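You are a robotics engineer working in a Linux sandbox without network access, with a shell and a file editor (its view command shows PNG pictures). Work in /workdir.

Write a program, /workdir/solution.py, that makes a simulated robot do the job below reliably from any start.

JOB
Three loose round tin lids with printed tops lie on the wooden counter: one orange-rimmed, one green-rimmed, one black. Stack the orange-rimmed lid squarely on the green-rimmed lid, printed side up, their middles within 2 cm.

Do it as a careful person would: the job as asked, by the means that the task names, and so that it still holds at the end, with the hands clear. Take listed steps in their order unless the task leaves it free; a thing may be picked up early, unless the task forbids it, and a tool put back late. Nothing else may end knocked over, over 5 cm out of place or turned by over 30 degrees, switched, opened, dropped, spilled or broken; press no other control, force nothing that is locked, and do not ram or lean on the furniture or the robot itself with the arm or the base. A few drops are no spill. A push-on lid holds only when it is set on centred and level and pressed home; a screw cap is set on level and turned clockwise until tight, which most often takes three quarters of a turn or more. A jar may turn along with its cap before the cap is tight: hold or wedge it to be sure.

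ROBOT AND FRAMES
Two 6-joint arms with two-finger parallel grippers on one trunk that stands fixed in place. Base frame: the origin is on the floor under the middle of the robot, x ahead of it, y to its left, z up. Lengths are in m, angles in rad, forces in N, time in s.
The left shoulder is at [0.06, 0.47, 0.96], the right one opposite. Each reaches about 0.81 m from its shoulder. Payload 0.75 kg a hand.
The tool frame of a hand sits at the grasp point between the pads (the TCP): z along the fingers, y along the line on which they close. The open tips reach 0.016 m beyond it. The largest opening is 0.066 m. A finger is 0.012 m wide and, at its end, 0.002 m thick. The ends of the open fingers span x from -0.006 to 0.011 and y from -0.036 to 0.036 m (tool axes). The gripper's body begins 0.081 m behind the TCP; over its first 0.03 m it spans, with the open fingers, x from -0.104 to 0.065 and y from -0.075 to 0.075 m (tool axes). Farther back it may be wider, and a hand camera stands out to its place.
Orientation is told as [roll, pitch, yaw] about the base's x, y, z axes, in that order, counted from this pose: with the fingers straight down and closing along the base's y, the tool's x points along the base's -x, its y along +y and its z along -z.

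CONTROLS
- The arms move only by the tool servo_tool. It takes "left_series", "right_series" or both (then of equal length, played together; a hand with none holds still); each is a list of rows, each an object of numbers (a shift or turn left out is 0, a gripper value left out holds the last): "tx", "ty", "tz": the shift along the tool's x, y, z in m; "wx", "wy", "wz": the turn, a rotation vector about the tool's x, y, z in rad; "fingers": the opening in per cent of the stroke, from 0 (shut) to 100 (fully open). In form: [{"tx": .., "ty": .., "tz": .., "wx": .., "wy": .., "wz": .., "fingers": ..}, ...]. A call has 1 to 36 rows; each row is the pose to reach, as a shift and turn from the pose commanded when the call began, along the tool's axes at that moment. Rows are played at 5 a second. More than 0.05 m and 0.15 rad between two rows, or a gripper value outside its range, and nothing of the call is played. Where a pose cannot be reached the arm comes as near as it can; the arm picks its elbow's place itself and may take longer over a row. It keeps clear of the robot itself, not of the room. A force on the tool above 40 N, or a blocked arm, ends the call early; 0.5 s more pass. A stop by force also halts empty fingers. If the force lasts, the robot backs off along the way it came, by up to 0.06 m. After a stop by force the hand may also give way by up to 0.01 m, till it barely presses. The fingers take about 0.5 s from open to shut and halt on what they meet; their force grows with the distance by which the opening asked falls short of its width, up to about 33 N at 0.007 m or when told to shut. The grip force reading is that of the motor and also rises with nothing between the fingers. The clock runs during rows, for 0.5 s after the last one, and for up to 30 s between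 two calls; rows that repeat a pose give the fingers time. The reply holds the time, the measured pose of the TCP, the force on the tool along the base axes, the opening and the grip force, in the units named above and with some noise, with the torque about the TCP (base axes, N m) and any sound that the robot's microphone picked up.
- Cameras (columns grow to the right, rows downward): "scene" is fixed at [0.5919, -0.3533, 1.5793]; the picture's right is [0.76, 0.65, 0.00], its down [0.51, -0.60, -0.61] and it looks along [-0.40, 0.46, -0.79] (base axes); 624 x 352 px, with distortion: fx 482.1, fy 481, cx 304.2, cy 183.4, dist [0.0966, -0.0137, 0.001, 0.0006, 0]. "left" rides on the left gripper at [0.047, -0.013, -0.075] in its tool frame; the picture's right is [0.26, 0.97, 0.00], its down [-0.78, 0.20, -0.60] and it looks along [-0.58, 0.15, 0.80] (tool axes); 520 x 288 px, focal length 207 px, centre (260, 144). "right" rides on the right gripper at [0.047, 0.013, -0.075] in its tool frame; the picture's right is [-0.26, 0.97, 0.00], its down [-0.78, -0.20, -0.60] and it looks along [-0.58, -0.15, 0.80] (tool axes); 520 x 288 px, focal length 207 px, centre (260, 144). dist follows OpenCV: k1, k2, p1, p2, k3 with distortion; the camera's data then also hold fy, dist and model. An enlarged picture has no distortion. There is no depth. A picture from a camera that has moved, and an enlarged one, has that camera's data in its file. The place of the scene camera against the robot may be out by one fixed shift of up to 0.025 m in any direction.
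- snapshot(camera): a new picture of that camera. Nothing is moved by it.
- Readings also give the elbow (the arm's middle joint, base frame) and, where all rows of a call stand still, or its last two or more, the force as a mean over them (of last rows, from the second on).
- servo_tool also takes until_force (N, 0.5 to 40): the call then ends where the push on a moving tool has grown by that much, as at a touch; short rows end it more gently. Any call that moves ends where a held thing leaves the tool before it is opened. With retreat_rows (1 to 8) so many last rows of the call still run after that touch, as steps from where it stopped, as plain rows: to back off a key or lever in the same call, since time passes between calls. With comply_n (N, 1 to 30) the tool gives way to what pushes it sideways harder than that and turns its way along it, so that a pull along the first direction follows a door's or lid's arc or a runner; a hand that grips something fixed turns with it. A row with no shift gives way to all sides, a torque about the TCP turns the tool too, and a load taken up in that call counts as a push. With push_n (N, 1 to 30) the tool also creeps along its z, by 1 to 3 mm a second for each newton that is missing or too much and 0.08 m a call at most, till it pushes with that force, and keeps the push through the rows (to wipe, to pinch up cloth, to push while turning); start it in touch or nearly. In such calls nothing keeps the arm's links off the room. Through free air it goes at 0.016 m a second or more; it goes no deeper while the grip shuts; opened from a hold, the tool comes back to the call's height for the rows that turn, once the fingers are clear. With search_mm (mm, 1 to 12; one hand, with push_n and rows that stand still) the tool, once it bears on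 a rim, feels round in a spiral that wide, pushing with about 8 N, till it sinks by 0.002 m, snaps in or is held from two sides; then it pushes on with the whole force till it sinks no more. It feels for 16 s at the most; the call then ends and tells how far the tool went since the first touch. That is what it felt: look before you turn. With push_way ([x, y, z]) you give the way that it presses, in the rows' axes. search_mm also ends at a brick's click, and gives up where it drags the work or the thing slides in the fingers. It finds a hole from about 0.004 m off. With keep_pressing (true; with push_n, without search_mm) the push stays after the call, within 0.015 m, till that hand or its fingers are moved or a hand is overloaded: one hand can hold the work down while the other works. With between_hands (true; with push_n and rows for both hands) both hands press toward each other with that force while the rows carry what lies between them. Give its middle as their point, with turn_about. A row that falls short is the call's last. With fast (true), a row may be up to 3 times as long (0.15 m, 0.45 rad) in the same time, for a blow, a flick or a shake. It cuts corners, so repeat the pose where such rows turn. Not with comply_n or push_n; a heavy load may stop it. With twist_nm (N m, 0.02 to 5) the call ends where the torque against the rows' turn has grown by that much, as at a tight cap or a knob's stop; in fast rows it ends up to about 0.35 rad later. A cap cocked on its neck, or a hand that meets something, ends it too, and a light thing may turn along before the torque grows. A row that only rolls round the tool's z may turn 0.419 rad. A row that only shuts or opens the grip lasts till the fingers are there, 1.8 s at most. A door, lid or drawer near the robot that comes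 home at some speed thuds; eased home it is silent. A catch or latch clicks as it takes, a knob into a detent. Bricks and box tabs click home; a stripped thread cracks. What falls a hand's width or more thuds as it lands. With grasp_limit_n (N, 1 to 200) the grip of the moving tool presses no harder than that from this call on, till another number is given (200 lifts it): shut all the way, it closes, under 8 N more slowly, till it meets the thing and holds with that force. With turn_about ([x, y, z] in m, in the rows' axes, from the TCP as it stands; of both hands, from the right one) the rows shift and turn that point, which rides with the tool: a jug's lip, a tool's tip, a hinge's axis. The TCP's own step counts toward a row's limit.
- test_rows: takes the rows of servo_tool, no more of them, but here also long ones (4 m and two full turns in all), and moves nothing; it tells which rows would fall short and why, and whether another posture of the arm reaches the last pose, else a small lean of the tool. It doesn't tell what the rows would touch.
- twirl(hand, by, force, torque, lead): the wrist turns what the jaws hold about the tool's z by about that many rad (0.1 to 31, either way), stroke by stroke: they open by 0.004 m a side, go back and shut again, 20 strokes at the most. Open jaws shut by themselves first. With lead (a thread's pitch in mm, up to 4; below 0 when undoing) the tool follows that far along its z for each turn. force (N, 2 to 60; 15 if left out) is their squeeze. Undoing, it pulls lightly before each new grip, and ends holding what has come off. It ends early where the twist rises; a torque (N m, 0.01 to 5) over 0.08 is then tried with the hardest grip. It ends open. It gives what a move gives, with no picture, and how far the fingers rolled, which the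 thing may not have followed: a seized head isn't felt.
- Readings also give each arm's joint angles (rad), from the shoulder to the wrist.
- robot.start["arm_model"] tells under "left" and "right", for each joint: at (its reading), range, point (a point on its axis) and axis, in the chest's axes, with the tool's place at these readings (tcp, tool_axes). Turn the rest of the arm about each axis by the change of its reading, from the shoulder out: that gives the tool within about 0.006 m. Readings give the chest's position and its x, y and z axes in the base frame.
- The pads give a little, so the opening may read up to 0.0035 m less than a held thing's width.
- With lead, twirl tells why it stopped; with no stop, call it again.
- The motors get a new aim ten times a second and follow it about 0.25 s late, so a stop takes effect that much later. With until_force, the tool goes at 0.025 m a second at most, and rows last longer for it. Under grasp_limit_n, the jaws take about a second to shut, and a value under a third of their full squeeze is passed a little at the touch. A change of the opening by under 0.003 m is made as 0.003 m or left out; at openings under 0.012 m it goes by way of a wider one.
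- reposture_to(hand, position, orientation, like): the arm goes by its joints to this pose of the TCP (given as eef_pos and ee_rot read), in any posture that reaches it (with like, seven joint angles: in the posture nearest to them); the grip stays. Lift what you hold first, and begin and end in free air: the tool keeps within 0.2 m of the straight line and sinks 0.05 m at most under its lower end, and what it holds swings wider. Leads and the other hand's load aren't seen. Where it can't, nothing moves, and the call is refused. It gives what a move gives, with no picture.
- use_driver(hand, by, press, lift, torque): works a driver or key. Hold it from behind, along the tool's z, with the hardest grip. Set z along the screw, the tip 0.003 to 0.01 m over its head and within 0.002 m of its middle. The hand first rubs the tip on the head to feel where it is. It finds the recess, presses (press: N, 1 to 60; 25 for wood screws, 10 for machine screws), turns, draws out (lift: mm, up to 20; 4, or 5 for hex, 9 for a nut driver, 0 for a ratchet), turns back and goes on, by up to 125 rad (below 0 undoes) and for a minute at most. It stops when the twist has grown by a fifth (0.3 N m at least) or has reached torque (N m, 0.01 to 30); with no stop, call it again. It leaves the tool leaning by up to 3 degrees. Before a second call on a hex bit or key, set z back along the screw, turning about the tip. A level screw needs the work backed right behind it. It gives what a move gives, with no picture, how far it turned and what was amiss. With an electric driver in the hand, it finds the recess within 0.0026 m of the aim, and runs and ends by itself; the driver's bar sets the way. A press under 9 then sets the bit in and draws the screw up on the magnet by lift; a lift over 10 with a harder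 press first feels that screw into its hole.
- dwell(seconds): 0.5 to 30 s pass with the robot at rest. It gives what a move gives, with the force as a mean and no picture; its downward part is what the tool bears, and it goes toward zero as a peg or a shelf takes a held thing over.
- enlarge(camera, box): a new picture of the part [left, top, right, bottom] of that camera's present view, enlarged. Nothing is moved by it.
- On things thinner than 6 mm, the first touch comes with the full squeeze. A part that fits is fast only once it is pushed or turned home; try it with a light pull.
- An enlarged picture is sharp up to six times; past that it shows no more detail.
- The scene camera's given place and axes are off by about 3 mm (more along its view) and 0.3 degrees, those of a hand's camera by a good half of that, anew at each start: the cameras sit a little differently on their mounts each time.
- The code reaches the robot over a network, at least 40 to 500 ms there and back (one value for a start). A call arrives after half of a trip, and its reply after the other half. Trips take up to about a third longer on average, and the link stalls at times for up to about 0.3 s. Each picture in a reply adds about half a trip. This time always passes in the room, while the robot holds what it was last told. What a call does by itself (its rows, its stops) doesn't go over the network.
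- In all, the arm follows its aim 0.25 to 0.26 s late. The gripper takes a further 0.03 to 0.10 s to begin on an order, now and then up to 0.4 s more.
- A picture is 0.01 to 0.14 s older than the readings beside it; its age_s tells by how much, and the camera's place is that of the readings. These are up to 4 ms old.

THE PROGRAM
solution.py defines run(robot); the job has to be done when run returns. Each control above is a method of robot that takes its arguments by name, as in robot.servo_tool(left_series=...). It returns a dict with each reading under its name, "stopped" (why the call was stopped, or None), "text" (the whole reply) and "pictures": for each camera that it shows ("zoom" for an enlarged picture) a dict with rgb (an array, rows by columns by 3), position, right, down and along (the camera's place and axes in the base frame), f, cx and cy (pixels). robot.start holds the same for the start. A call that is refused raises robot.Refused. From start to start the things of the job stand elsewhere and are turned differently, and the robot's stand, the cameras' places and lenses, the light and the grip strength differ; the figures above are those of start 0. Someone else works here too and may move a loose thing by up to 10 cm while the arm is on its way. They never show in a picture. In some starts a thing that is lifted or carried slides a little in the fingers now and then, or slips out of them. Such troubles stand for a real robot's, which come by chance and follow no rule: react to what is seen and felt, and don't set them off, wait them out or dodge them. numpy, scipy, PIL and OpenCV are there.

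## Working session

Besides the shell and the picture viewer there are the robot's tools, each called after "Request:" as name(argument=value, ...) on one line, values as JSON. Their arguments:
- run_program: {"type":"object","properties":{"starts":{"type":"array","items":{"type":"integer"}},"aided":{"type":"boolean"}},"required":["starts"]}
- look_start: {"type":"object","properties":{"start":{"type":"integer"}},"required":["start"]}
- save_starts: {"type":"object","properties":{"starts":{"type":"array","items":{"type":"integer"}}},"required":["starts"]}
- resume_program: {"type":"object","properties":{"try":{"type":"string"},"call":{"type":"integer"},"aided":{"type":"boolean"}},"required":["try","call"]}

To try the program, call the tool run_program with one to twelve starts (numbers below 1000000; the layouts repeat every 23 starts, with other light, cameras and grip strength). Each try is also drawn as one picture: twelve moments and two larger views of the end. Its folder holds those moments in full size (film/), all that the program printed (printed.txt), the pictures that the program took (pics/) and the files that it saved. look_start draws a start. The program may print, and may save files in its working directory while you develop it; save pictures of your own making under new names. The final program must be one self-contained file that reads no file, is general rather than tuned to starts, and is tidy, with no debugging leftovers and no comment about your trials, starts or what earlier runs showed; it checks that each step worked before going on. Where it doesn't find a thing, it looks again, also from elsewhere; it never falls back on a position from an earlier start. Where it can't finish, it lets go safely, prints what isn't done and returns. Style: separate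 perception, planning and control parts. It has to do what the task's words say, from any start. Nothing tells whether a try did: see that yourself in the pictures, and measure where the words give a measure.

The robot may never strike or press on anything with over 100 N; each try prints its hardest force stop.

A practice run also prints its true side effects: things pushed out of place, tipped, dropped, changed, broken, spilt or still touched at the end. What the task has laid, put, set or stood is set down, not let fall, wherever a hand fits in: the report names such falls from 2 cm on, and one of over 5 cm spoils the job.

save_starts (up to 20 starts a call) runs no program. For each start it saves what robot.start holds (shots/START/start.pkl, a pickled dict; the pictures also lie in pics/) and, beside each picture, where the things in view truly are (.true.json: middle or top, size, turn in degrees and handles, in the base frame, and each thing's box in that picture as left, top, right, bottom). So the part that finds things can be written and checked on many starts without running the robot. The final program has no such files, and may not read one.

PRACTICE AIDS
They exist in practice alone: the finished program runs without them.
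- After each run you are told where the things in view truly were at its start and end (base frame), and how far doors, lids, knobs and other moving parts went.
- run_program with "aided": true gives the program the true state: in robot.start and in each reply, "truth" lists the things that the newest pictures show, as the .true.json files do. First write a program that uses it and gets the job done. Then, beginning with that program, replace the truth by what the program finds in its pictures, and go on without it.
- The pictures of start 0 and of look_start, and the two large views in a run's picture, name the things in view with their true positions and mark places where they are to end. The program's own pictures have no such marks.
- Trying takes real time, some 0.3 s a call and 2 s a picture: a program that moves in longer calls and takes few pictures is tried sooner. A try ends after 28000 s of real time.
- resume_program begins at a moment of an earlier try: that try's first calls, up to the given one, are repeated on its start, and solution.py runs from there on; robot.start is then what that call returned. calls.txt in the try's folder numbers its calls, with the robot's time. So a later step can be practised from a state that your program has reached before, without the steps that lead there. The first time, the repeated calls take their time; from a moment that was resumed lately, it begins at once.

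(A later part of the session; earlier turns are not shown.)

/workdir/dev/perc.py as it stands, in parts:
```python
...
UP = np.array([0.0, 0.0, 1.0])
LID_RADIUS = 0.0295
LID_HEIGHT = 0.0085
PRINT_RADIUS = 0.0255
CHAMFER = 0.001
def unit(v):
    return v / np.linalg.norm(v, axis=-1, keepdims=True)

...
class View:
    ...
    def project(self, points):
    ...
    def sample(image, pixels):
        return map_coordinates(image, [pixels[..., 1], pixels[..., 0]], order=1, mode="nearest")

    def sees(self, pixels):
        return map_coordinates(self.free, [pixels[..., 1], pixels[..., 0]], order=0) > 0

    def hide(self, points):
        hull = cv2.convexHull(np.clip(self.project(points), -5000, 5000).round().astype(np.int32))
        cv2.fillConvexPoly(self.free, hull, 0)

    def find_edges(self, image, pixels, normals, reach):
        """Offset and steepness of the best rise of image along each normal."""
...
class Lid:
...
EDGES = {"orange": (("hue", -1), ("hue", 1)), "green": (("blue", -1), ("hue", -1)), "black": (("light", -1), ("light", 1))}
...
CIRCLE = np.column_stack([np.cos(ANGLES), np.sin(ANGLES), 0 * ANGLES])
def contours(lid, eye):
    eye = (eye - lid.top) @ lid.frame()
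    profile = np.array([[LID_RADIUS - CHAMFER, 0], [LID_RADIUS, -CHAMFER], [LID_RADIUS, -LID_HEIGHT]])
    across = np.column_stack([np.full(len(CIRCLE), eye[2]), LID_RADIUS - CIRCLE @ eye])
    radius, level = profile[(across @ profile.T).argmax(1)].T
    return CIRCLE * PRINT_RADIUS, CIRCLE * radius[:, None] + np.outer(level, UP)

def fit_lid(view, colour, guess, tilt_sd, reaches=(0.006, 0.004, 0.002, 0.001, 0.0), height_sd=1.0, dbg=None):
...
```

```bash
cd /workdir; cat >> dev/perc.py <<'E'

CELL = 0.002

def ring_response(view, colour, level, low, high):
    """How much each place of a level plane looks like the middle of that lid's top."""
    xs, ys = (np.arange(a, b, CELL) for a, b in zip(low, high))
    grid = np.stack([*np.meshgrid(xs, ys, indexing="ij"), np.full((len(xs), len(ys)), level)], -1)
    away = unit(grid[..., :2] - view.origin[:2])

    def edge_field(channel, drop):
        pixels = view.project(grid - drop * UP).astype(np.float32)
        smooth = cv2.GaussianBlur(view.channels[channel], (0, 0), max(0.3, 0.4 * CELL * scale))
        flat = cv2.remap(smooth, pixels, None, cv2.INTER_LINEAR, borderMode=cv2.BORDER_REPLICATE)
        slope = np.stack(np.gradient(flat), -1)
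        slope *= cv2.remap(view.free, pixels, None, cv2.INTER_NEAREST)[..., None]
        return slope / (np.linalg.norm(slope, axis=-1, keepdims=True) + 0.03)

    def votes(field, radius):
        span = np.arange(-18, 19) * CELL
        offset = np.stack(np.meshgrid(span, span, indexing="ij"), -1)
        distance = np.linalg.norm(offset, axis=-1)
        band = np.exp(-0.5 * ((distance - radius) / (0.6 * CELL)) ** 2)
        kernel = offset * (band / band.sum() / (distance + 1e-9))[..., None]
        return sum(cv2.filter2D(field[..., k].astype(np.float32), -1, kernel[..., k], borderType=cv2.BORDER_CONSTANT) for k in (0, 1))

    scale = view.focal[0] / np.linalg.norm(np.r_[(low + high) / 2, level] - view.origin)
    (inner, inner_sign), (outer, outer_sign) = EDGES[colour]
    far, near = outer_sign * edge_field(outer, 0.0), outer_sign * edge_field(outer, LID_HEIGHT)
    outline = far * ((far * away).sum(-1) > 0)[..., None] + near * ((near * away).sum(-1) < 0)[..., None]
    return grid, votes(outline, LID_RADIUS) + votes(inner_sign * edge_field(inner, 0.0), PRINT_RADIUS)

def lid_colours(view, lid):
    frame = lid.frame()
    rim = view.project(lid.top + (CIRCLE * (PRINT_RADIUS + LID_RADIUS - CHAMFER) / 2) @ frame.T)
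    inside = view.project(lid.top + np.vstack([CIRCLE * PRINT_RADIUS * k for k in (0.25, 0.5, 0.7, 0.85)]) @ frame.T)
    rim, inside = rim[view.sees(rim)], inside[view.sees(inside)]
    if min(len(rim), len(inside)) < 8:
        return None
    c = lambda px: np.log(np.column_stack([view.sample(view.rgb[..., k], px) for k in range(3)]) + 8)
    r, i = c(rim), c(inside)
    return np.median(r, 0), np.percentile(i, 70, axis=0), i.std(0)

def candidates(view, colour, levels, low, high, count=6):
    found = []
    for level in levels:
        if level > view.origin[2] - 0.03:
            continue
        grid, response = ring_response(view, colour, level, low, high)
        peaks = (response == cv2.dilate(response, np.ones((11, 11)))) & (response > 0.2)
        found += zip(response[peaks], grid[peaks])
    chosen = []
    for score, place in sorted(found, key=lambda item: -item[0]):
        ray = unit(place - view.origin)
        if all(np.linalg.norm(np.cross(other - view.origin, ray)) > LID_RADIUS / 2 for _, other in chosen):
            chosen.append((score, place))
        if len(chosen) == count:
            break
    return chosen
E
sed -i 's/^LID_HEIGHT = .*/LID_HEIGHT = 0.009/; s/^PRINT_RADIUS = .*/PRINT_RADIUS = 0.0251/' dev/perc.py
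cat > /tmp/t2.py <<'E'
import sys; sys.path.insert(0,'/workdir/dev')
import perc; from perc import *
import pickle,json,time
np.set_printoptions(precision=2,suppress=True,linewidth=160)
out=[]
t0=time.time()
for s in range(40):
    d=pickle.load(open(f'shots/{s}/start.pkl','rb'))
    t=json.load(open(f'shots/{s}/pics/000_scene.true.json'))['things']
    lids=[np.array(x['centre'])+[0,0,0.0045] for x in t if x['name']=='tin lid']
    v=View(d['pictures']['scene']); line=f'{s:2d} '
    for c,P in zip(('orange','green'),lids):
        C=candidates(v,c,np.arange(0.76,1.07,0.04),np.array([0.15,-0.7]),np.array([0.9,0.7]))
        dist=[np.linalg.norm(np.cross(P-v.origin,unit(p-v.origin))) for _,p in C]
        k=int(np.argmin(dist)); oth=[sc for i,(sc,_) in enumerate(C) if i!=k]
        f=fit_lid(v,c,Lid(C[k][1],UP),0.01)
        line+=f'| {c[0]} rank {k} d {dist[k]*1000:3.0f} sc {C[k][0]:.2f} next {max(oth):.2f} sup {f.support:.2f} dz {(f.top-P)[2]*1000:4.0f} '
        out.append((s,c,v.origin,f.top,P))
    print(line)
print(time.time()-t0)
A=[];b=[]
for s,c,o,e,P in out:
    r=unit(e-o); M=np.eye(3)-np.outer(r,r); A.append(M); b.append(M@(P-o))
A=np.vstack(A);b=np.hstack(b); x=np.linalg.lstsq(A,b,rcond=None)[0]; print('shift',x*1000,'rms',np.std(A@x-b)*1000)
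for col in ('orange','green'):
  k=[np.linalg.norm(P-o-x)/np.linalg.norm(e-o) for s,c,o,e,P in out if c==col]; print(col,np.mean(k),np.std(k))
E
python3 /tmp/t2.py
```

```text
 0 | o rank 0 d   4 sc 0.87 next 0.40 sup 0.62 dz   44 | g rank 0 d   3 sc 1.50 next 1.23 sup 0.51 dz   16 
 1 | o rank 0 d   3 sc 1.00 next 0.53 sup 0.59 dz   37 | g rank 0 d   0 sc 1.46 next 1.09 sup 0.48 dz   21 
 2 | o rank 0 d  15 sc 0.86 next 0.74 sup 0.70 dz   14 | g rank 0 d  15 sc 1.37 next 1.10 sup 0.47 dz   72 
 3 | o rank 0 d  13 sc 0.88 next 0.47 sup 0.66 dz   32 | g rank 0 d  13 sc 1.45 next 1.20 sup 0.55 dz   18 
 4 | o rank 0 d  12 sc 0.94 next 0.90 sup 0.77 dz   14 | g rank 0 d  14 sc 1.47 next 1.22 sup 0.55 dz   13 
 5 | o rank 0 d   5 sc 0.66 next 0.52 sup 0.58 dz    8 | g rank 0 d   6 sc 1.40 next 1.10 sup 0.65 dz   13 
 6 | o rank 0 d   6 sc 0.81 next 0.68 sup 0.83 dz   22 | g rank 0 d   9 sc 1.42 next 1.02 sup 0.51 dz   17 
 7 | o rank 0 d   7 sc 0.86 next 0.83 sup 0.60 dz   21 | g rank 0 d  10 sc 1.48 next 1.16 sup 0.56 dz   15 
 8 | o rank 0 d   7 sc 0.82 next 0.52 sup 0.67 dz   25 | g rank 0 d   8 sc 1.49 next 1.16 sup 0.52 dz   20 
 9 | o rank 0 d   5 sc 0.97 next 0.47 sup 0.52 dz   55 | g rank 0 d   6 sc 1.42 next 1.19 sup 0.52 dz   24 
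10 | o rank 0 d  10 sc 0.83 next 0.49 sup 0.70 dz    8 | g rank 0 d  10 sc 1.48 next 1.21 sup 0.49 dz    9 
11 | o rank 0 d   4 sc 0.80 next 0.71 sup 0.69 dz   12 | g rank 0 d   6 sc 1.37 next 1.09 sup 0.35 dz   61 
12 | o rank 0 d   8 sc 0.86 next 0.42 sup 0.76 dz   18 | g rank 0 d   8 sc 1.42 next 1.20 sup 0.55 dz   16 
13 | o rank 0 d   9 sc 0.89 next 0.71 sup 0.72 dz   18 | g rank 0 d  13 sc 1.46 next 1.11 sup 0.47 dz   20 
14 | o rank 0 d   5 sc 0.87 next 0.37 sup 0.64 dz   41 | g rank 0 d   6 sc 1.33 next 1.28 sup 0.50 dz   21 
15 | o rank 0 d   4 sc 0.81 next 0.62 sup 0.59 dz   21 | g rank 0 d   6 sc 1.40 next 1.13 sup 0.57 dz   83 
16 | o rank 0 d  14 sc 0.80 next 0.51 sup 0.69 dz   15 | g rank 0 d  17 sc 1.40 next 1.18 sup 0.43 dz   14 
17 | o rank 0 d  12 sc 0.83 next 0.63 sup 0.73 dz   24 | g rank 0 d  14 sc 1.45 next 1.19 sup 0.56 dz   13 
18 | o rank 0 d   3 sc 0.84 next 0.39 sup 0.75 dz   19 | g rank 0 d   5 sc 1.42 next 1.21 sup 0.54 dz   13 
19 | o rank 0 d   9 sc 0.85 next 0.38 sup 0.49 dz   25 | g rank 0 d  10 sc 1.39 next 1.21 sup 0.49 dz    6 
20 | o rank 0 d  10 sc 0.88 next 0.83 sup 0.69 dz   13 | g rank 0 d  12 sc 1.44 next 1.14 sup 0.42 dz   70 
21 | o rank 1 d  14 sc 0.87 next 0.88 sup 0.62 dz   28 | g rank 0 d  17 sc 1.49 next 1.20 sup 0.45 dz   15 
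22 | o rank 0 d  15 sc 0.71 next 0.45 sup 0.56 dz   -1 | g rank 0 d  15 sc 1.39 next 1.04 sup 0.57 dz   13 
23 | o rank 0 d  15 sc 0.92 next 0.48 sup 0.59 dz   39 | g rank 0 d  16 sc 1.50 next 1.23 sup 0.54 dz   24 
24 | o rank 1 d  13 sc 0.77 next 0.78 sup 0.45 dz   44 | g rank 0 d  13 sc 1.48 next 1.26 sup 0.57 dz   18 
25 | o rank 0 d   3 sc 0.90 next 0.55 sup 0.72 dz   17 | g rank 0 d   5 sc 1.46 next 1.23 sup 0.50 dz   16 
26 | o rank 0 d  14 sc 0.96 next 0.72 sup 0.72 dz   21 | g rank 0 d  16 sc 1.48 next 1.25 sup 0.49 dz   15 
27 | o rank 0 d   5 sc 0.86 next 0.46 sup 0.74 dz    7 | g rank 0 d   6 sc 1.45 next 1.20 sup 0.53 dz    9 
28 | o rank 0 d   8 sc 0.98 next 0.56 sup 0.64 dz   27 | g rank 0 d  11 sc 1.45 next 1.14 sup 0.58 dz   15 
29 | o rank 0 d  10 sc 0.79 next 0.45 sup 0.70 dz   11 | g rank 0 d  11 sc 1.41 next 1.16 sup 0.41 dz   13 
30 | o rank 0 d   4 sc 0.90 next 0.63 sup 0.76 dz   19 | g rank 0 d   5 sc 1.47 next 1.10 sup 0.49 dz   14 
31 | o rank 0 d   8 sc 0.79 next 0.52 sup 0.57 dz   40 | g rank 0 d  11 sc 1.47 next 1.08 sup 0.61 dz   23 
32 | o rank 1 d  13 sc 0.74 next 0.79 sup 0.58 dz    9 | g rank 0 d  14 sc 1.48 next 1.23 sup 0.52 dz   95 
33 | o rank 0 d  10 sc 0.86 next 0.47 sup 0.69 dz   18 | g rank 0 d   7 sc 1.44 next 1.21 sup 0.50 dz   15 
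34 | o rank 0 d  16 sc 0.76 next 0.58 sup 0.60 dz   34 | g rank 0 d  17 sc 1.41 next 1.15 sup 0.64 dz   24 
35 | o rank 0 d   4 sc 0.83 next 0.41 sup 0.73 dz   21 | g rank 0 d   6 sc 1.40 next 1.14 sup 0.56 dz   15 
36 | o rank 0 d  10 sc 1.00 next 0.75 sup 0.75 dz   29 | g rank 0 d  12 sc 1.50 next 1.16 sup 0.53 dz   15 
37 | o rank 0 d   8 sc 0.88 next 0.44 sup 0.68 dz   18 | g rank 0 d   9 sc 1.43 next 1.18 sup 0.48 dz   12 
38 | o rank 0 d  11 sc 0.76 next 0.39 sup 0.57 dz   25 | g rank 0 d  13 sc 1.42 next 1.19 sup 0.52 dz   10 
39 | o rank 0 d  11 sc 0.88 next 0.48 sup 0.52 dz   28 | g rank 0 d  13 sc 1.49 next 1.12 sup 0.48 dz   16 
120.75298070907593
shift [  1.41   1.99 -11.97] rms 4.146872868449301
orange 1.0173182071678295 0.01696838680402668
green 1.0207854046410123 0.04146148439071083
```

```bash
cd /workdir; cat > /tmp/t3.py <<'E'
import sys; sys.path.insert(0,'/workdir/dev')
import perc; from perc import *
import pickle,json,time
np.set_printoptions(precision=1,suppress=True,linewidth=160)
ims=[]
for s in [1,2,5,6,9,22]:
    L=pickle.load(open(f'runs/004_start{s}/log.pkl','rb'))
    lids=[np.array(t['centre'])+[0,0,0.0045] for t in L[0][3]['truth'] if t['name']=='tin lid']
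    for tag,_,_,r in L:
        if tag.startswith('snap'):
            v=View(list(r['pictures'].values())[0]); line=f'{s:2d} {tag[5:]:8s}'
            c='orange' if tag[5]=='o' else 'green'; P=lids[c=='green']
            C=candidates(v,c,P[2]+np.arange(-0.03,0.031,0.01),P[:2]-0.08,P[:2]+0.08,3)
            best=None
            for sc,p in C:
                d={}; f=fit_lid(v,c,Lid(p,UP),0.1,dbg=d)
                if f and np.linalg.norm(f.top-P)<0.04 and (best is None or f.support>best[0].support): best=(f,sc,d)
            if best is None: print(line,'none'); continue
            f,sc,d=best
            Q=Rotation.align_vectors([UP],[f.normal])[0].as_matrix()
            cam=P-Q@(f.top-v.origin)
            print(line,f'sc {sc:.2f}/{C[0][0]:.2f} sup {f.support:.2f} seen {f.seen:.2f} err',(f.top-P)*1000,'tilt',np.degrees(f.normal[:2]),'cam err',(cam-v.origin)*1000)
E
python3 /tmp/t3.py
```

```text
 1 o_0.11   sc 0.85/0.85 sup 0.63 seen 1.00 err [ 1.6 -3.5  4.4] tilt [-4.1 -0.1] cam err [9.4 3.8 5.4]
 1 o_0.06   sc 0.91/0.91 sup 0.66 seen 1.00 err [-0.6 -4.3  3.4] tilt [-3.2 -1.4] cam err [7.  7.1 0.3]
 1 o_0.025  sc 0.96/0.96 sup 0.62 seen 1.00 err [-2.6 -5.6  1.6] tilt [-3.6 -1.9] cam err [7.5 8.3 1.2]
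 1 g_0.11   sc 1.40/1.40 sup 0.63 seen 1.00 err [ 4.3 -7.7  0.4] tilt [-5.2 -0.7] cam err [9.8 9.5 8.4]
 1 g_0.06   sc 1.34/1.34 sup 0.73 seen 1.00 err [ 1.6 -6.8  0. ] tilt [-4.7 -0.8] cam err [8.  8.5 5.4]
 1 g_0.025  sc 1.31/1.31 sup 0.78 seen 1.00 err [-0.9 -7.3 -0.2] tilt [-4.6 -1.4] cam err [7.5 9.2 3.7]
 2 o_0.11   sc 0.84/0.84 sup 0.68 seen 1.00 err [-8.9 -3.8 -4.2] tilt [ 2.7 -1.6] cam err [ 0.9  8.7 -0.1]
 2 o_0.06   sc 0.89/0.89 sup 0.60 seen 1.00 err [-5.4 -6.2 -1.9] tilt [ 3.2 -2.5] cam err [-0.9 11.2 -1.6]
 2 o_0.025  sc 0.90/0.90 sup 0.63 seen 1.00 err [-3.  -7.3 -1.4] tilt [ 3.3 -2.2] cam err [-1.4 10.2 -2. ]
 2 g_0.11   sc 1.43/1.43 sup 0.60 seen 1.00 err [-7.7 -2.  -4.9] tilt [ 1.7 -2. ] cam err [2.9 7.5 3.5]
 2 g_0.06   sc 1.40/1.40 sup 0.70 seen 1.00 err [-4.  -5.3 -3.4] tilt [ 2.3 -2. ] cam err [-0.4  9.2  0.9]
 2 g_0.025  sc 1.30/1.30 sup 0.72 seen 1.00 err [-1.8 -6.8 -2.7] tilt [ 2.3 -1.8] cam err [-1.2  9.3  0.3]
 5 o_0.11   sc 0.89/0.89 sup 0.66 seen 1.00 err [-3.8  1.6  2.5] tilt [-1.4  0.7] cam err [ 7.6 -3.4  2.3]
 5 o_0.06   sc 1.01/1.01 sup 0.72 seen 1.00 err [-4.   1.5  2.3] tilt [-0.5 -0.2] cam err [ 4.9 -1.2 -1.8]
 5 o_0.025  sc 1.11/1.11 sup 0.77 seen 1.00 err [-3.7  1.1  2.4] tilt [-0.5 -0.4] cam err [ 4.3 -0.7 -2.1]
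 5 g_0.11   sc 1.42/1.42 sup 0.71 seen 1.00 err [-2.5  0.4  1.2] tilt [-1.3  0.4] cam err [ 5.7 -1.4  2.5]
 5 g_0.06   sc 1.37/1.37 sup 0.79 seen 1.00 err [-2.9  1.8  2.1] tilt [-0.7 -0.4] cam err [ 4.2 -1.1 -1.7]
 5 g_0.025  sc 1.35/1.35 sup 0.84 seen 1.00 err [-3.1  1.4  2.2] tilt [-0.6 -0.5] cam err [ 3.8 -0.8 -2. ]
 6 o_0.11   sc 0.78/0.78 sup 0.80 seen 1.00 err [ 4.1 -4.2  1.1] tilt [-0.9  1.9] cam err [-1.5 -1.3  4.8]
 6 o_0.06   sc 0.82/0.82 sup 0.86 seen 1.00 err [ 3.5 -2.7  0.7] tilt [-0.1  1.3] cam err [-3.3  0.2  1.1]
 6 o_0.025  sc 0.98/0.98 sup 0.85 seen 1.00 err [ 3.2 -2.4 -0.2] tilt [-0.   1.3] cam err [-3.2  0.6  1.4]
 6 g_0.11   sc 1.42/1.42 sup 0.65 seen 1.00 err [ 3.6 -4.9 -0.2] tilt [-0.6  1.2] cam err [-2.   1.8  4.2]
 6 g_0.06   sc 1.46/1.46 sup 0.75 seen 1.00 err [ 3.  -4.2 -1.3] tilt [-0.4  1.3] cam err [-2.3  1.6  4. ]
 6 g_0.025  sc 1.50/1.50 sup 0.82 seen 1.00 err [ 3.1 -3.3 -1.7] tilt [-0.2  1.1] cam err [-2.8  1.7  3.3]
 9 o_0.11   sc 0.86/0.86 sup 0.66 seen 1.00 err [-8.5 -9.5  6.8] tilt [1.  2.7] cam err [ 5.9  2.2 -5.4]
 9 o_0.06   sc 0.84/0.84 sup 0.59 seen 1.00 err [-6.1 -2.9  5.5] tilt [1.1 3.2] cam err [ 4.1 -3.  -4.8]
 9 o_0.025  sc 0.84/0.84 sup 0.62 seen 1.00 err [-4.2  0.   4. ] tilt [0.6 3.4] cam err [ 3.4 -4.3 -2.8]
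 9 g_0.11   sc 1.55/1.55 sup 0.47 seen 1.00 err [-6.5 -7.   6.3] tilt [0.9 4.9] cam err [ 4.1 -5.9  1.3]
 9 g_0.06   sc 1.51/1.51 sup 0.66 seen 1.00 err [-4.6 -2.5  5.2] tilt [0.8 3.7] cam err [ 3.1 -4.4 -1.6]
 9 g_0.025  sc 1.36/1.36 sup 0.72 seen 1.00 err [-3.5  0.4  4.5] tilt [0.9 3.2] cam err [ 2.4 -4.5 -2.6]
22 o_0.11   sc 0.94/0.94 sup 0.68 seen 1.00 err [-1.1 -3.3 -3.7] tilt [-0.2 -0.3] cam err [1.8 4.1 4.8]
22 o_0.06   sc 0.90/0.90 sup 0.65 seen 1.00 err [ 1.  -2.7 -3.2] tilt [0.7 0.3] cam err [-2.4  2.2  1.6]
22 o_0.025  sc 0.82/0.82 sup 0.65 seen 1.00 err [ 2.4 -2.7 -3. ] tilt [1.  0.9] cam err [-3.8  1.4  0.6]
22 g_0.11   sc 1.45/1.45 sup 0.60 seen 1.00 err [ 1.9 -0.8 -6.7] tilt [-1.2 -0.1] cam err [1.6 1.  9.7]
22 g_0.06   sc 1.36/1.36 sup 0.73 seen 1.00 err [ 2.5 -2.  -4.8] tilt [0.1 0.8] cam err [-2.6  0.4  3.5]
22 g_0.025  sc 1.34/1.34 sup 0.80 seen 1.00 err [ 3.  -1.9 -3.8] tilt [0.2 0.9] cam err [-3.3  0.6  2.6]
```

```bash
cd /workdir; cat > /tmp/t4.py <<'E'
import sys; sys.path.insert(0,'/workdir/dev')
from perc import *
import pickle
np.set_printoptions(precision=2,suppress=True,linewidth=160)
R0=np.diag([-1.,1,-1])
def rot_of(rpy): return Rotation.from_euler('xyz',rpy).as_matrix()@R0
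out=[]
for side in ('right','left'):
    cams=[];acc=[]
    for s in range(40):
        d=pickle.load(open(f'shots/{s}/start.pkl','rb')); pic=d['pictures'][side]
        R=rot_of(d[side+'_ee_rot']); p=np.array(d[side+'_eef_pos'])
        cams.append(np.r_[R.T@(pic['position']-p)*1000,R.T@pic['along'],pic['f'],pic['cx'],pic['cy']]); acc.append(pic['rgb'].astype(float))
    cams=np.array(cams); print(side,cams.mean(0),cams.std(0))
    out.append(cv2.resize(np.clip(np.mean(acc,0)[50:250,110:410,::-1]*1.8,0,255).astype(np.uint8),None,fx=2.5,fy=2.5,interpolation=cv2.INTER_CUBIC))
cv2.imwrite('/tmp/a.png',np.hstack(out))
L=pickle.load(open('runs/003_start0/log.pkl','rb'))
i=[k for k,x in enumerate(L) if x[0]=='zoom'][1]; r=L[i-1][3]; pic=L[i][3]['pictures']['zoom']
R=rot_of(r['right_ee_rot']); p=np.array(r['right_eef_pos']); v=View(pic)
o=R.T@(v.origin-p)
for px in [(95,226),(112.5,258.5),(377.5,155),(379,195),(0,272),(520,160),(415,287),(108,287)]:
    ray=R.T@(v.axes.T@np.r_[(np.array(px)-0.5-v.middle)/v.focal,1])
    print(px,'z=16:',(o+ray*(0.016-o[2])/ray[2])*1000,'|y|=33:',(o+ray*(0.033*np.sign(ray[1])-o[1])/ray[1])*1000)
E
python3 /tmp/t4.py
```

```text
right [ 47.47  12.58 -74.49  -0.58  -0.15   0.8  206.6  260.   144.  ] [1.18 1.18 0.24 0.   0.   0.   0.   0.   0.  ]
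left [ 46.99 -12.31 -75.59  -0.58   0.15   0.8  206.6  260.   144.  ] [0.87 0.8  0.15 0.   0.   0.   0.   0.   0.  ]
(95, 226) z=16: [ 10.85 -33.66  16.  ] |y|=33: [ 11.38 -33.    14.73]
(112.5, 258.5) z=16: [  0.99 -33.62  16.  ] |y|=33: [  1.62 -33.    14.8 ]
(377.5, 155) z=16: [10.87 34.96 16.  ] |y|=33: [14.34 33.    7.7 ]
(379, 195) z=16: [ 1.14 34.69 16.  ] |y|=33: [ 4.94 33.    8.75]
(0, 272) z=16: [  4.79 -64.52  16.  ] |y|=33: [ 22.58 -33.   -20.75]
(520, 160) z=16: [ 1.55 65.62 16.  ] |y|=33: [ 31.16  33.   -40.97]
(415, 287) z=16: [-28.86  42.55  16.  ] |y|=33: [ -3.3   33.   -13.93]
(108, 287) z=16: [ -7.21 -38.85  16.  ] |y|=33: [ -0.95 -33.     5.84]
```

View /tmp/a.png

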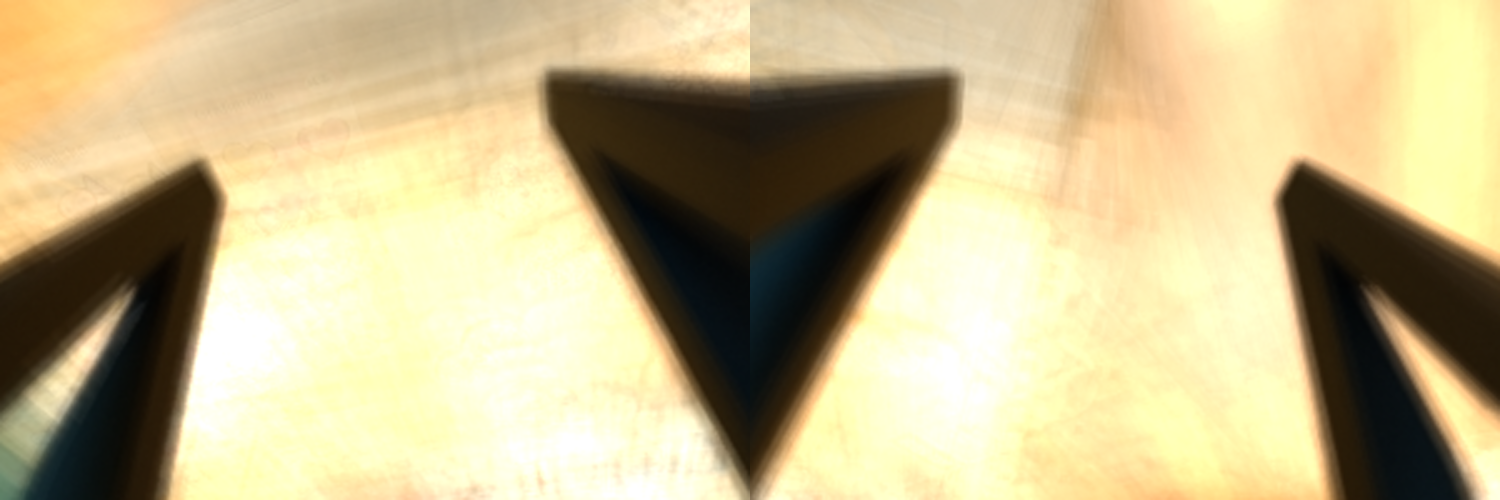

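```bash
cd /workdir; cat > /tmp/t5.py <<'E'
import sys; sys.path.insert(0,'/workdir/dev')
from perc import *
import pickle
from scipy.optimize import least_squares
np.set_printoptions(precision=2,suppress=True,linewidth=160)
R0=np.diag([-1.,1,-1])
def rot_of(rpy): return Rotation.from_euler('xyz',rpy).as_matrix()@R0
# outline: back-outer point, near corner, far corner, back-inner point (x,y,z mm), y for the + finger
def model(q):
    return np.array([[q[0],q[1],-4],[q[2],q[3],16],[q[4],q[3],16],[q[5],q[6],-4]])/1000
q0=np.array([14,44,11,34.3,1,-5,34.3])
def pts(M,sg):
    P=[];T=[]
    for a,b,ts in ((0,1,np.linspace(0.2,0.85,8)),(1,2,np.linspace(0.25,0.75,8)),(2,3,np.linspace(0.15,0.8,8))):
        for t in ts: P.append(M[a]+t*(M[b]-M[a])); T.append(unit(M[b]-M[a]))
    return np.array(P)*[1,sg,1],np.array(T)*[1,sg,1]*sg
obs=[]
for side in ('right','left'):
    for s in range(40):
        d=pickle.load(open(f'shots/{s}/start.pkl','rb')); pic=d['pictures'][side]
        R=rot_of(d[side+'_ee_rot']); p=np.array(d[side+'_eef_pos']); v=View(pic)
        v.origin=R.T@(v.origin-p); v.axes=v.axes@R
        obs.append([side,s,v,np.zeros(3),None])
q=q0.copy()
for it,reach in enumerate((8,5,3,2,2)):
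    M=model(q); P,T=map(np.vstack,zip(pts(M,1),pts(M,-1)))
    for o in obs:
        v=o[2]; px=v.project(P-o[3]); al=unit(v.project(P-o[3]+1e-4*T)-px); n=np.column_stack([-al[:,1],al[:,0]])
        g=cv2.GaussianBlur(v.rgb[...,1],(0,0),0.6)
        off,st=v.find_edges(g,px,n,reach); o[4]=(px+off[:,None]*n,n,st>4)
    def res(x):
        M=model(x[:7]); P=np.vstack([pts(M,1)[0],pts(M,-1)[0]]); r=[]
        for k,o in enumerate(obs):
            d=x[7+3*k:10+3*k]/1000; f,n,ok=o[4]
            r+= [((o[2].project(P-d)-f)*n).sum(1)*ok, d*1000/10]
        return np.hstack(r)
    from scipy.sparse import lil_matrix
    S=lil_matrix((80*51,247),dtype=int); S[:,:7]=1
    for k in range(80): S[51*k:51*k+51,7+3*k:10+3*k]=1
    r=least_squares(res,np.r_[q,np.hstack([o[3]*1000 for o in obs])],loss='cauchy',f_scale=0.5 if it>1 else 2,jac_sparsity=S,max_nfev=40)
    q=r.x[:7]
    for k,o in enumerate(obs): o[3]=r.x[7+3*k:10+3*k]/1000
    print(q,np.median(np.abs(r.fun)),np.mean([o[4][2].mean() for o in obs]))
for side in ('right','left'):
    G=np.array([o[2].origin*1000 for o in obs if o[0]==side]); D=np.array([o[3]*1000 for o in obs if o[0]==side])
    print(side,'given',G.mean(0),G.std(0),'corr',D.mean(0),D.std(0),'fitted',(G+D).mean(0),(G+D).std(0))
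    print(np.hstack([G,D])[:8])
E
python3 /tmp/t5.py
```

```text
[12.23 45.62  9.4  32.98 -0.98 -7.66 34.47] 0.31035469592902576 0.9609375
[12.05 45.88  9.31 32.94 -1.1  -7.86 34.63] 0.236956784295584 0.9942708333333332
[11.97 46.12  9.23 32.93 -1.01 -7.92 34.72] 0.16741187692843734 0.9953125
[12.01 46.09  9.22 32.92 -1.02 -8.12 34.83] 0.148524259299456 0.9934895833333333
[11.96 46.2   9.21 32.92 -1.02 -8.15 34.85] 0.13656617827343615 0.9942708333333334
right given [ 47.47  12.58 -74.49] [1.18 1.18 0.24] corr [-0.41 -0.23 -0.13] [1.57 1.4  1.29] fitted [ 47.06  12.34 -74.62] [1.29 1.01 1.24]
[[ 49.01  12.18 -74.47  -3.27  -0.01   2.05]
 [ 45.77  11.83 -74.78   0.09   0.5    2.82]
 [ 49.34  12.88 -74.35  -2.4   -1.72   1.16]
 [ 47.12  14.08 -74.47   2.38   0.41  -1.85]
 [ 48.84  12.9  -74.32  -1.41  -1.17  -1.87]
 [ 45.49  12.22 -74.66   1.28  -1.13  -0.8 ]
 [ 46.04  14.42 -74.2    1.84  -0.18  -2.05]
 [ 48.15  13.57 -74.61  -0.36  -0.77  -1.36]]
left given [ 46.99 -12.31 -75.59] [0.87 0.8  0.15] corr [ 0.49 -0.15  0.11] [1.39 1.3  1.34] fitted [ 47.48 -12.46 -75.48] [1.28 0.88 1.31]
[[ 46.48 -11.54 -75.79   0.66  -0.44   0.69]
 [ 48.   -12.92 -75.29  -0.79  -0.75   0.03]
 [ 46.08 -11.61 -76.03   0.32  -1.95   0.63]
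 [ 46.37 -12.74 -75.47   0.22  -0.16   0.27]
 [ 46.05 -11.73 -75.79   2.9    0.03   0.17]
 [ 48.04 -13.24 -75.6   -2.27   1.42   2.14]
 [ 46.58 -13.42 -75.59   2.35   0.16  -1.33]
 [ 46.   -12.43 -75.56   0.69   0.99   0.29]]
```

```bash
cd /workdir; cat > dev/kin.py <<'E'
import numpy as np
from scipy.spatial.transform import Rotation
def turn(rotvec):
    return Rotation.from_rotvec(rotvec).as_matrix()
R0=np.diag([-1.,1,-1])
def rot_of(rpy): return Rotation.from_euler('xyz',rpy).as_matrix()@R0
class Chain:
    def __init__(self,start,side):
        m=start['arm_model'][side]
        self.used=[k for k,(a,b) in enumerate(m['range']) if b>a]
        chest=np.array(start['chest axes']).T; o=np.array(start['chest position'])
        self.at=np.array(m['at'])[self.used]; self.points=np.array(m['point'])[self.used]@chest.T+o
        self.axes=np.array(m['axis'])[self.used]@chest.T
        self.tcp=chest@m['tcp']+o; self.rot=chest@np.array(m['tool_axes']).T
    def fk(self,q):
        R=np.eye(3); t=np.zeros(3); P=[];A=[]
        for p,a,d in zip(self.points,self.axes,q-self.at):
            P.append(R@p+t); A.append(R@a); S=turn(a*d); t=t+R@(p-S@p); R=R@S
        p=R@self.tcp+t; P=np.array(P);A=np.array(A)
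        return p,R@self.rot,np.vstack([np.cross(A,p-P).T,A.T])
    def ik(self,p,R,q):
        for _ in range(30):
            a,B,J=self.fk(q); e=np.r_[p-a,Rotation.from_matrix(R@B.T).as_rotvec()]
            q=q+np.linalg.solve(J.T@J+1e-6*np.eye(6),J.T@e)
        return q
E
cat > /tmp/t6.py <<'E'
import sys; sys.path.insert(0,'/workdir/dev')
from kin import *
import pickle
np.set_printoptions(precision=0,suppress=True,linewidth=170,formatter={'float':lambda x:f'{x:5.0f}'})
def show(L,st,side):
    ch=Chain(st,side); prev=None
    for tag,p,R,r in L:
        if p is None or tag=='park': continue
        qr=np.array(r[side+'_joint angles'])[ch.used]
        pm,Rm=np.array(r[side+'_eef_pos']),rot_of(r[side+'_ee_rot'])
        q=ch.ik(pm,Rm,qr); qc=ch.ik(p,R,q)
        print(f'{tag[:14]:14s} lag',(qc-q)*1000,'moved',(q-prev)*1000 if prev is not None else '','fk err',(ch.fk(qr)[0]-pm)*1000)
        prev=q
show(pickle.load(open('runs/003_start0/log.pkl','rb')),pickle.load(open('shots/0/start.pkl','rb')),'right')
for s,side in ((5,'left'),(2,'right')):
    L=pickle.load(open(f'runs/004_start{s}/log.pkl','rb')); print(s); show(L,L[0][3],side)
E
python3 /tmp/t6.py
```

```text
h0.13          lag [   -3     7    -4     5   -10    -4] moved  fk err [   -1     1     0]
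h0.09          lag [   -3     5     4     8    -8    -8] moved [    0    -1   130    -3  -138     4] fk err [   -0    -0    -0]
h0.06          lag [   -2    14     1     6    -4    -6] moved [   -1     2    85     2   -97    -2] fk err [    0    -0     0]
h0.04          lag [   -3    10     6     8    -7    -8] moved [    0    17    41    -2   -56     2] fk err [    0     0     1]
h0.025         lag [   -2     6    12     7    -8    -8] moved [   -1    16    24     1   -42    -0] fk err [   -0     0     1]
d(0, 0.002, 0) lag [    0     8     2     5    -4    -5] moved [    1     4     1    -0     0     1] fk err [   -0    -0    -1]
d(0, 0.004, 0) lag [   -0     6    -6     4     0    -5] moved [    3     7    -1    -1    -1     3] fk err [    0    -0    -1]
d(0, 0.006, 0) lag [   -0     5    -3     4    -1    -4] moved [    3     6   -12    -2     6     3] fk err [   -0     1     0]
d(0, 0.004, 0) lag [   -3    -1     6     6    -5    -9] moved [    1     0     0    -0    -0     1] fk err [    0     0     0]
d(0, 0.002, 0) lag [   -4    -7    10     8    -7    -9] moved [   -2     2     5    -0    -2    -3] fk err [   -0     0     0]
d(0, 0, 0)     lag [   -5   -12     8     7    -7    -9] moved [   -2    -1    11     3    -4    -4] fk err [   -0     0     0]
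d(0, 0, 0.002) lag [   -4   -13     3     7    -1    -8] moved [   -1    -0     1     0    -1    -1] fk err [    0     0     0]
d(0, 0, 0.004) lag [   -4   -15    -1     9    -0   -11] moved [   -0    -0     0    -2     5     2] fk err [    0     0     0]
d(0, 0, 0.008) lag [   -4   -18    -6     6    -0    -7] moved [   -0    -0    -3     2    12    -3] fk err [   -0     0    -0]
d(0, 0, 0.004) lag [   -4   -14     2     8    -6    -9] moved [    0    -0    -0    -2    -6     1] fk err [   -0     0    -1]
d(0, 0, 0)     lag [   -3   -11     9     6    -9    -7] moved [   -1     1    -0     2    -9    -2] fk err [   -0     0    -1]
5
h0.11          lag [   -2    -1   -17    18    -5    -5] moved  fk err [   -0    -0    -0]
h0.06          lag [   -2    -0   -17    19    -7    -6] moved [    0   242  -219    -0   -22     1] fk err [   -0    -0     0]
h0.025         lag [   -2    -4   -15    18    -8    -7] moved [    0   139  -120     0   -17     1] fk err [   -0    -0     0]
up             lag [   -3   -18   -13    19     1    -7] moved [    0     2  -180    -1   181     1] fk err [   -0     0     0]
h0.11          lag [   -3   -41    -8    19     0    -5] moved [  161  -297   439     0  -124    -3] fk err [    0    -0    -0]
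h0.06          lag [   -4    -0   -25    20    -1    -6] moved [    1   210  -225    -1    -8     2] fk err [    0     0     0]
h0.025         lag [   -3    -4   -24    20    -2    -6] moved [   -0   145  -135     0    -6    -0] fk err [    0     0     1]
up             lag [   -3    -2   -31    17    12    -5] moved [   -0     2  -201     2   190    -1] fk err [   -0    -0    -1]
2
h0.11          lag [    0    12    11    -1   -13    -3] moved  fk err [    0    -0     0]
h0.06          lag [    1     7    -4    -2    -9    -1] moved [   -1   235  -135     1   -84    -2] fk err [   -0     0     0]
h0.025         lag [    1     8    -6    -3    -9    -0] moved [    0   124   -73     0   -51    -0] fk err [    0    -0    -0]
up             lag [    3   -33     4    -2    -5    -1] moved [   -2    -6  -140    -1   174     1] fk err [   -0     0     0]
h0.11          lag [   -3   -19     5    -3     7     2] moved [  -35  -660   725     2   -94    -3] fk err [   -0    -0     0]
h0.06          lag [    0     7   -11    -7    -0     8] moved [   -4   217   -66     3  -153    -6] fk err [    0    -1     0]
h0.025         lag [   -2     9   -13    -6    -1     5] moved [    2   131   -39    -1   -92     2] fk err [   -1     0     0]
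up             lag [   -2   -25   -16    -2    13    -1] moved [    0   -39  -118    -4   180     6] fk err [   -0    -0     0]
```

```bash
cd /workdir; cat > /tmp/t7.py <<'E'
import sys; sys.path.insert(0,'/workdir/dev')
import perc; from perc import *
import pickle,json,time
np.set_printoptions(precision=2,suppress=True,linewidth=160)
rows=[]
def add(kind,s,v,lids,levels,tilt):
    for c in ('orange','green'):
        for sc,p in candidates(v,c,levels,np.array([0.2,-0.5]),np.array([0.9,0.55]),6):
            f=fit_lid(v,c,Lid(p,UP),tilt,height_sd=0.02)
            if f is None: continue
            dist=[np.linalg.norm(np.cross(P-v.origin,unit(f.top-v.origin))) for P in lids]
            k=int(np.argmin(dist)); what=('orange','green','black')[k] if dist[k]<0.028 else 'other'
            col=lid_colours(v,f)
            if col is None: continue
            r,i,sd=col
            rows.append((kind,c,what,s,np.r_[sc,f.support,f.seen,r[1]-r[0],r[1]-r[2],i[1]-i[0],i[1]-i[2],r[0]-i[0],sd[0],sd[2]]))
for s in range(0,40):
    d=pickle.load(open(f'shots/{s}/start.pkl','rb'))
    t=json.load(open(f'shots/{s}/pics/000_scene.true.json'))['things']
    lids=[np.array(x['centre'])+[0,0,0.0045] for x in t if x['name']=='tin lid']
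    add('scene',s,View(d['pictures']['scene']),lids,[0.88,0.92,0.96],0.01)
for s in [1,2,5,6,9,22]:
    L=pickle.load(open(f'runs/004_start{s}/log.pkl','rb'))
    lids=[np.array(t['centre'])+[0,0,0.0045] for t in L[0][3]['truth'] if t['name']=='tin lid']
    for tag,_,_,r in L:
        if tag.startswith('snap'): add('hand',s,View(list(r['pictures'].values())[0]),lids,[0.9,0.91,0.92],0.1)
        if tag.startswith('scenezoom'): add('zoom',s,View(list(r['pictures'].values())[0]),lids,[0.9,0.92,0.94],0.03)
print('cols: sc support seen rimG-R rimG-B inG-R inG-B rimR-inR sdR sdB')
for kind in ('scene','zoom','hand'):
  for c in ('orange','green'):
    for what in ('orange','green','black','other'):
        A=np.array([r[4] for r in rows if r[:3]==(kind,c,what) and r[4][1]>0.33 and r[4][2]>0.6])
        if len(A): print(kind,c,'<-',what,len(A),'\n   min',A.min(0),'\n   max',A.max(0))
E
python3 /tmp/t7.py
```

```text
cols: sc support seen rimG-R rimG-B inG-R inG-B rimR-inR sdR sdB
scene orange <- orange 40 
   min [ 0.66  0.44  1.   -0.42  0.28 -0.21  0.06 -0.13  0.03  0.03] 
   max [ 1.    0.84  1.   -0.24  0.8  -0.03  0.24 -0.01  0.11  0.1 ]
scene orange <- green 3 
   min [ 0.24  0.42  1.   -0.21  0.32  0.02  0.04 -0.52  0.26  0.16] 
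   max [ 0.31  0.48  1.   -0.16  0.39  0.05  0.05 -0.35  0.33  0.2 ]
scene orange <- black 22 
   min [ 0.29  0.36  0.62 -0.54 -0.14 -0.14 -0.03 -1.07  0.16  0.19] 
   max [ 0.9   0.77  1.   -0.13  0.15 -0.03  0.09 -0.27  0.27  0.44]
scene orange <- other 27 
   min [ 0.23  0.33  0.97 -0.36 -0.12 -0.31 -0.15 -0.35  0.03  0.07] 
   max [ 0.44  0.47  1.   -0.07  0.67 -0.01  0.63  0.09  0.43  0.57]
scene green <- orange 8 
   min [ 0.93  0.33  1.   -0.3   0.15 -0.17  0.1  -0.06  0.05  0.04] 
   max [ 1.11  0.39  1.   -0.14  0.41 -0.06  0.23  0.03  0.1   0.1 ]
scene green <- green 39 
   min [ 1.33  0.34  1.   -0.16  0.07 -0.01 -0.02 -0.48  0.11  0.06] 
   max [ 1.5   0.66  1.    0.1   0.36  0.09  0.12 -0.02  0.4   0.24]
scene green <- black 19 
   min [ 0.63  0.33  0.65 -0.59 -0.2  -0.15 -0.04 -1.16  0.17  0.18] 
   max [ 0.9   0.47  1.   -0.11  0.17 -0.06  0.09 -0.31  0.3   0.4 ]
scene green <- other 16 
   min [ 0.51  0.33  1.   -0.27 -0.21 -0.26 -0.21 -0.22  0.04  0.06] 
   max [0.89 0.41 1.   0.13 0.46 0.14 0.4  0.02 0.44 0.58]
zoom orange <- orange 6 
   min [ 1.06  0.93  1.   -0.44  0.42 -0.19  0.24 -0.01  0.18  0.14] 
   max [ 1.25  0.98  1.   -0.37  1.48 -0.13  0.31  0.    0.25  0.18]
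zoom green <- orange 4 
   min [ 0.7   0.38  1.   -0.44  0.37 -0.19  0.23 -0.01  0.15  0.14] 
   max [ 0.91  0.46  1.   -0.36  1.45 -0.15  0.3  -0.    0.22  0.17]
zoom green <- green 6 
   min [ 1.29  0.91  1.    0.06  0.16  0.02  0.03 -0.24  0.47  0.25] 
   max [ 1.43  0.95  1.    0.13  0.28  0.06  0.1  -0.13  0.7   0.32]
hand orange <- orange 34 
   min [ 0.72  0.36  0.96 -0.47  0.25 -0.21  0.1  -0.06  0.03  0.06] 
   max [ 1.12  0.86  1.   -0.24  1.73 -0.02  0.25 -0.01  0.75  1.07]
hand orange <- green 13 
   min [ 0.4   0.36  0.64 -0.28  0.22  0.    0.   -0.5   0.26  0.22] 
   max [ 0.56  0.48  1.    0.02  0.55  0.07  0.09 -0.07  0.44  0.41]
hand orange <- black 29 
   min [ 0.36  0.34  0.73 -0.39 -0.23 -0.26 -0.05 -1.05  0.12  0.14] 
   max [ 0.67  0.6   1.   -0.13  0.88  0.01  0.35  0.32  0.9   1.03]
hand orange <- other 69 
   min [ 0.3   0.33  1.   -1.14 -0.32 -0.69 -0.4  -1.29  0.03  0.04] 
   max [0.55 0.53 1.   0.47 1.27 0.82 1.14 0.43 1.33 1.24]
hand green <- orange 18 
   min [ 0.78  0.33  1.   -0.46  0.16 -0.21  0.12 -0.11  0.03  0.07] 
   max [ 1.04  0.4   1.   -0.07  1.52 -0.02  0.24  0.    0.18  0.18]
hand green <- green 27 
   min [ 0.63  0.33  0.7  -0.13 -0.26 -0.   -0.01 -1.14  0.16  0.11] 
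   max [ 1.53  0.84  1.    0.13  0.33  0.06  0.08 -0.08  0.48  0.28]
hand green <- black 22 
   min [ 0.68  0.38  1.   -0.39 -0.12 -0.16 -0.05 -1.03  0.11  0.12] 
   max [ 0.97  0.68  1.   -0.09  0.3  -0.05  0.07 -0.02  0.33  0.37]
hand green <- other 92 
   min [ 0.56  0.33  1.   -0.42 -0.38 -0.26 -0.3  -1.68  0.02  0.04] 
   max [ 1.26  0.74  1.    0.69  0.94  0.78  0.58 -0.    1.46  1.16]
```

```bash
cd /workdir; cat > /tmp/t8.py <<'E'
import sys; sys.path.insert(0,'/workdir/dev')
from perc import *
import pickle
R0=np.diag([-1.,1,-1])
def rot_of(rpy): return Rotation.from_euler('xyz',rpy).as_matrix()@R0
d=pickle.load(open('shots/0/start.pkl','rb')); side='right'
for lean in (30,45):
    v=View(d['pictures'][side]); R=rot_of(d[side+'_ee_rot']); p=np.array(d[side+'_eef_pos'])
    o=R.T@(v.origin-p); ax=v.axes@R
    R=rot_of([0,-np.radians(lean),0]); p=np.array([-0.0015,0,0.0015])-R@[0.0092,0,0.016]
    v.origin=p+R@o; v.axes=ax@R.T
    for s in (1,-1):
        v.hide(p+(np.array([[9.2,33,16],[-1,33,16],[19,79,-54],[-26,40,-54]])*[1,s,1]/1000)@R.T)
    v.hide(np.vstack([CIRCLE*0.0305+[0,0,z] for z in (-0.001,0.01)]))
    for h in (0.009,0.012,0.02,0.03,0.05):
        print('lean',lean,'bottom height',h)
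        for x in ((0,) if h<0.03 else (0,0.02,0.04)):
            row=[]
            for y in (-0.1,-0.08,-0.06,-0.04,0,0.04,0.06,0.08,0.1):
                g=Lid(np.array([x,y,0.009-h]),UP); m=np.vstack(contours(g,v.origin))@g.frame().T+g.top
                row.append(v.sees(v.project(m)).mean())
            print('   x',x,np.round(row,2))
E
python3 /tmp/t8.py
```

```text
lean 30 bottom height 0.009
   x 0 [0.84 0.73 0.59 0.47 0.19 0.44 0.55 0.48 0.53]
lean 30 bottom height 0.012
   x 0 [0.93 0.77 0.61 0.47 0.19 0.44 0.58 0.57 0.53]
lean 30 bottom height 0.02
   x 0 [1.   0.95 0.68 0.54 0.34 0.49 0.6  0.67 0.52]
lean 30 bottom height 0.03
   x 0 [1.   1.   0.81 0.63 0.4  0.48 0.65 0.59 0.51]
   x 0.02 [0.91 0.73 0.53 0.41 0.12 0.48 0.62 0.84 0.78]
   x 0.04 [0.59 0.52 0.41 0.22 0.   0.35 0.52 0.62 0.73]
lean 30 bottom height 0.05
   x 0 [1.   1.   0.89 0.65 0.37 0.42 0.52 0.45 0.38]
   x 0.02 [1.   0.96 0.69 0.54 0.39 0.57 0.72 0.69 0.6 ]
   x 0.04 [0.94 0.64 0.49 0.34 0.06 0.51 0.65 0.99 0.92]
lean 45 bottom height 0.009
   x 0 [0.96 0.84 0.65 0.49 0.2  0.53 0.66 0.74 0.55]
lean 45 bottom height 0.012
   x 0 [0.96 0.96 0.7  0.53 0.2  0.53 0.71 0.7  0.54]
lean 45 bottom height 0.02
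   x 0 [0.95 1.   0.88 0.67 0.47 0.62 0.77 0.65 0.51]
lean 45 bottom height 0.03
   x 0 [0.96 1.   0.95 0.73 0.52 0.54 0.62 0.53 0.44]
   x 0.02 [1.   1.   0.74 0.59 0.39 0.66 0.84 0.8  0.68]
   x 0.04 [1.   0.72 0.54 0.41 0.16 0.53 0.72 1.   0.92]
lean 45 bottom height 0.05
   x 0 [0.96 1.   0.92 0.86 0.63 0.46 0.38 0.29 0.17]
   x 0.02 [1.   1.   0.98 0.8  0.64 0.7  0.6  0.51 0.43]
   x 0.04 [1.   0.95 0.73 0.6  0.53 0.68 0.88 0.77 0.65]
```

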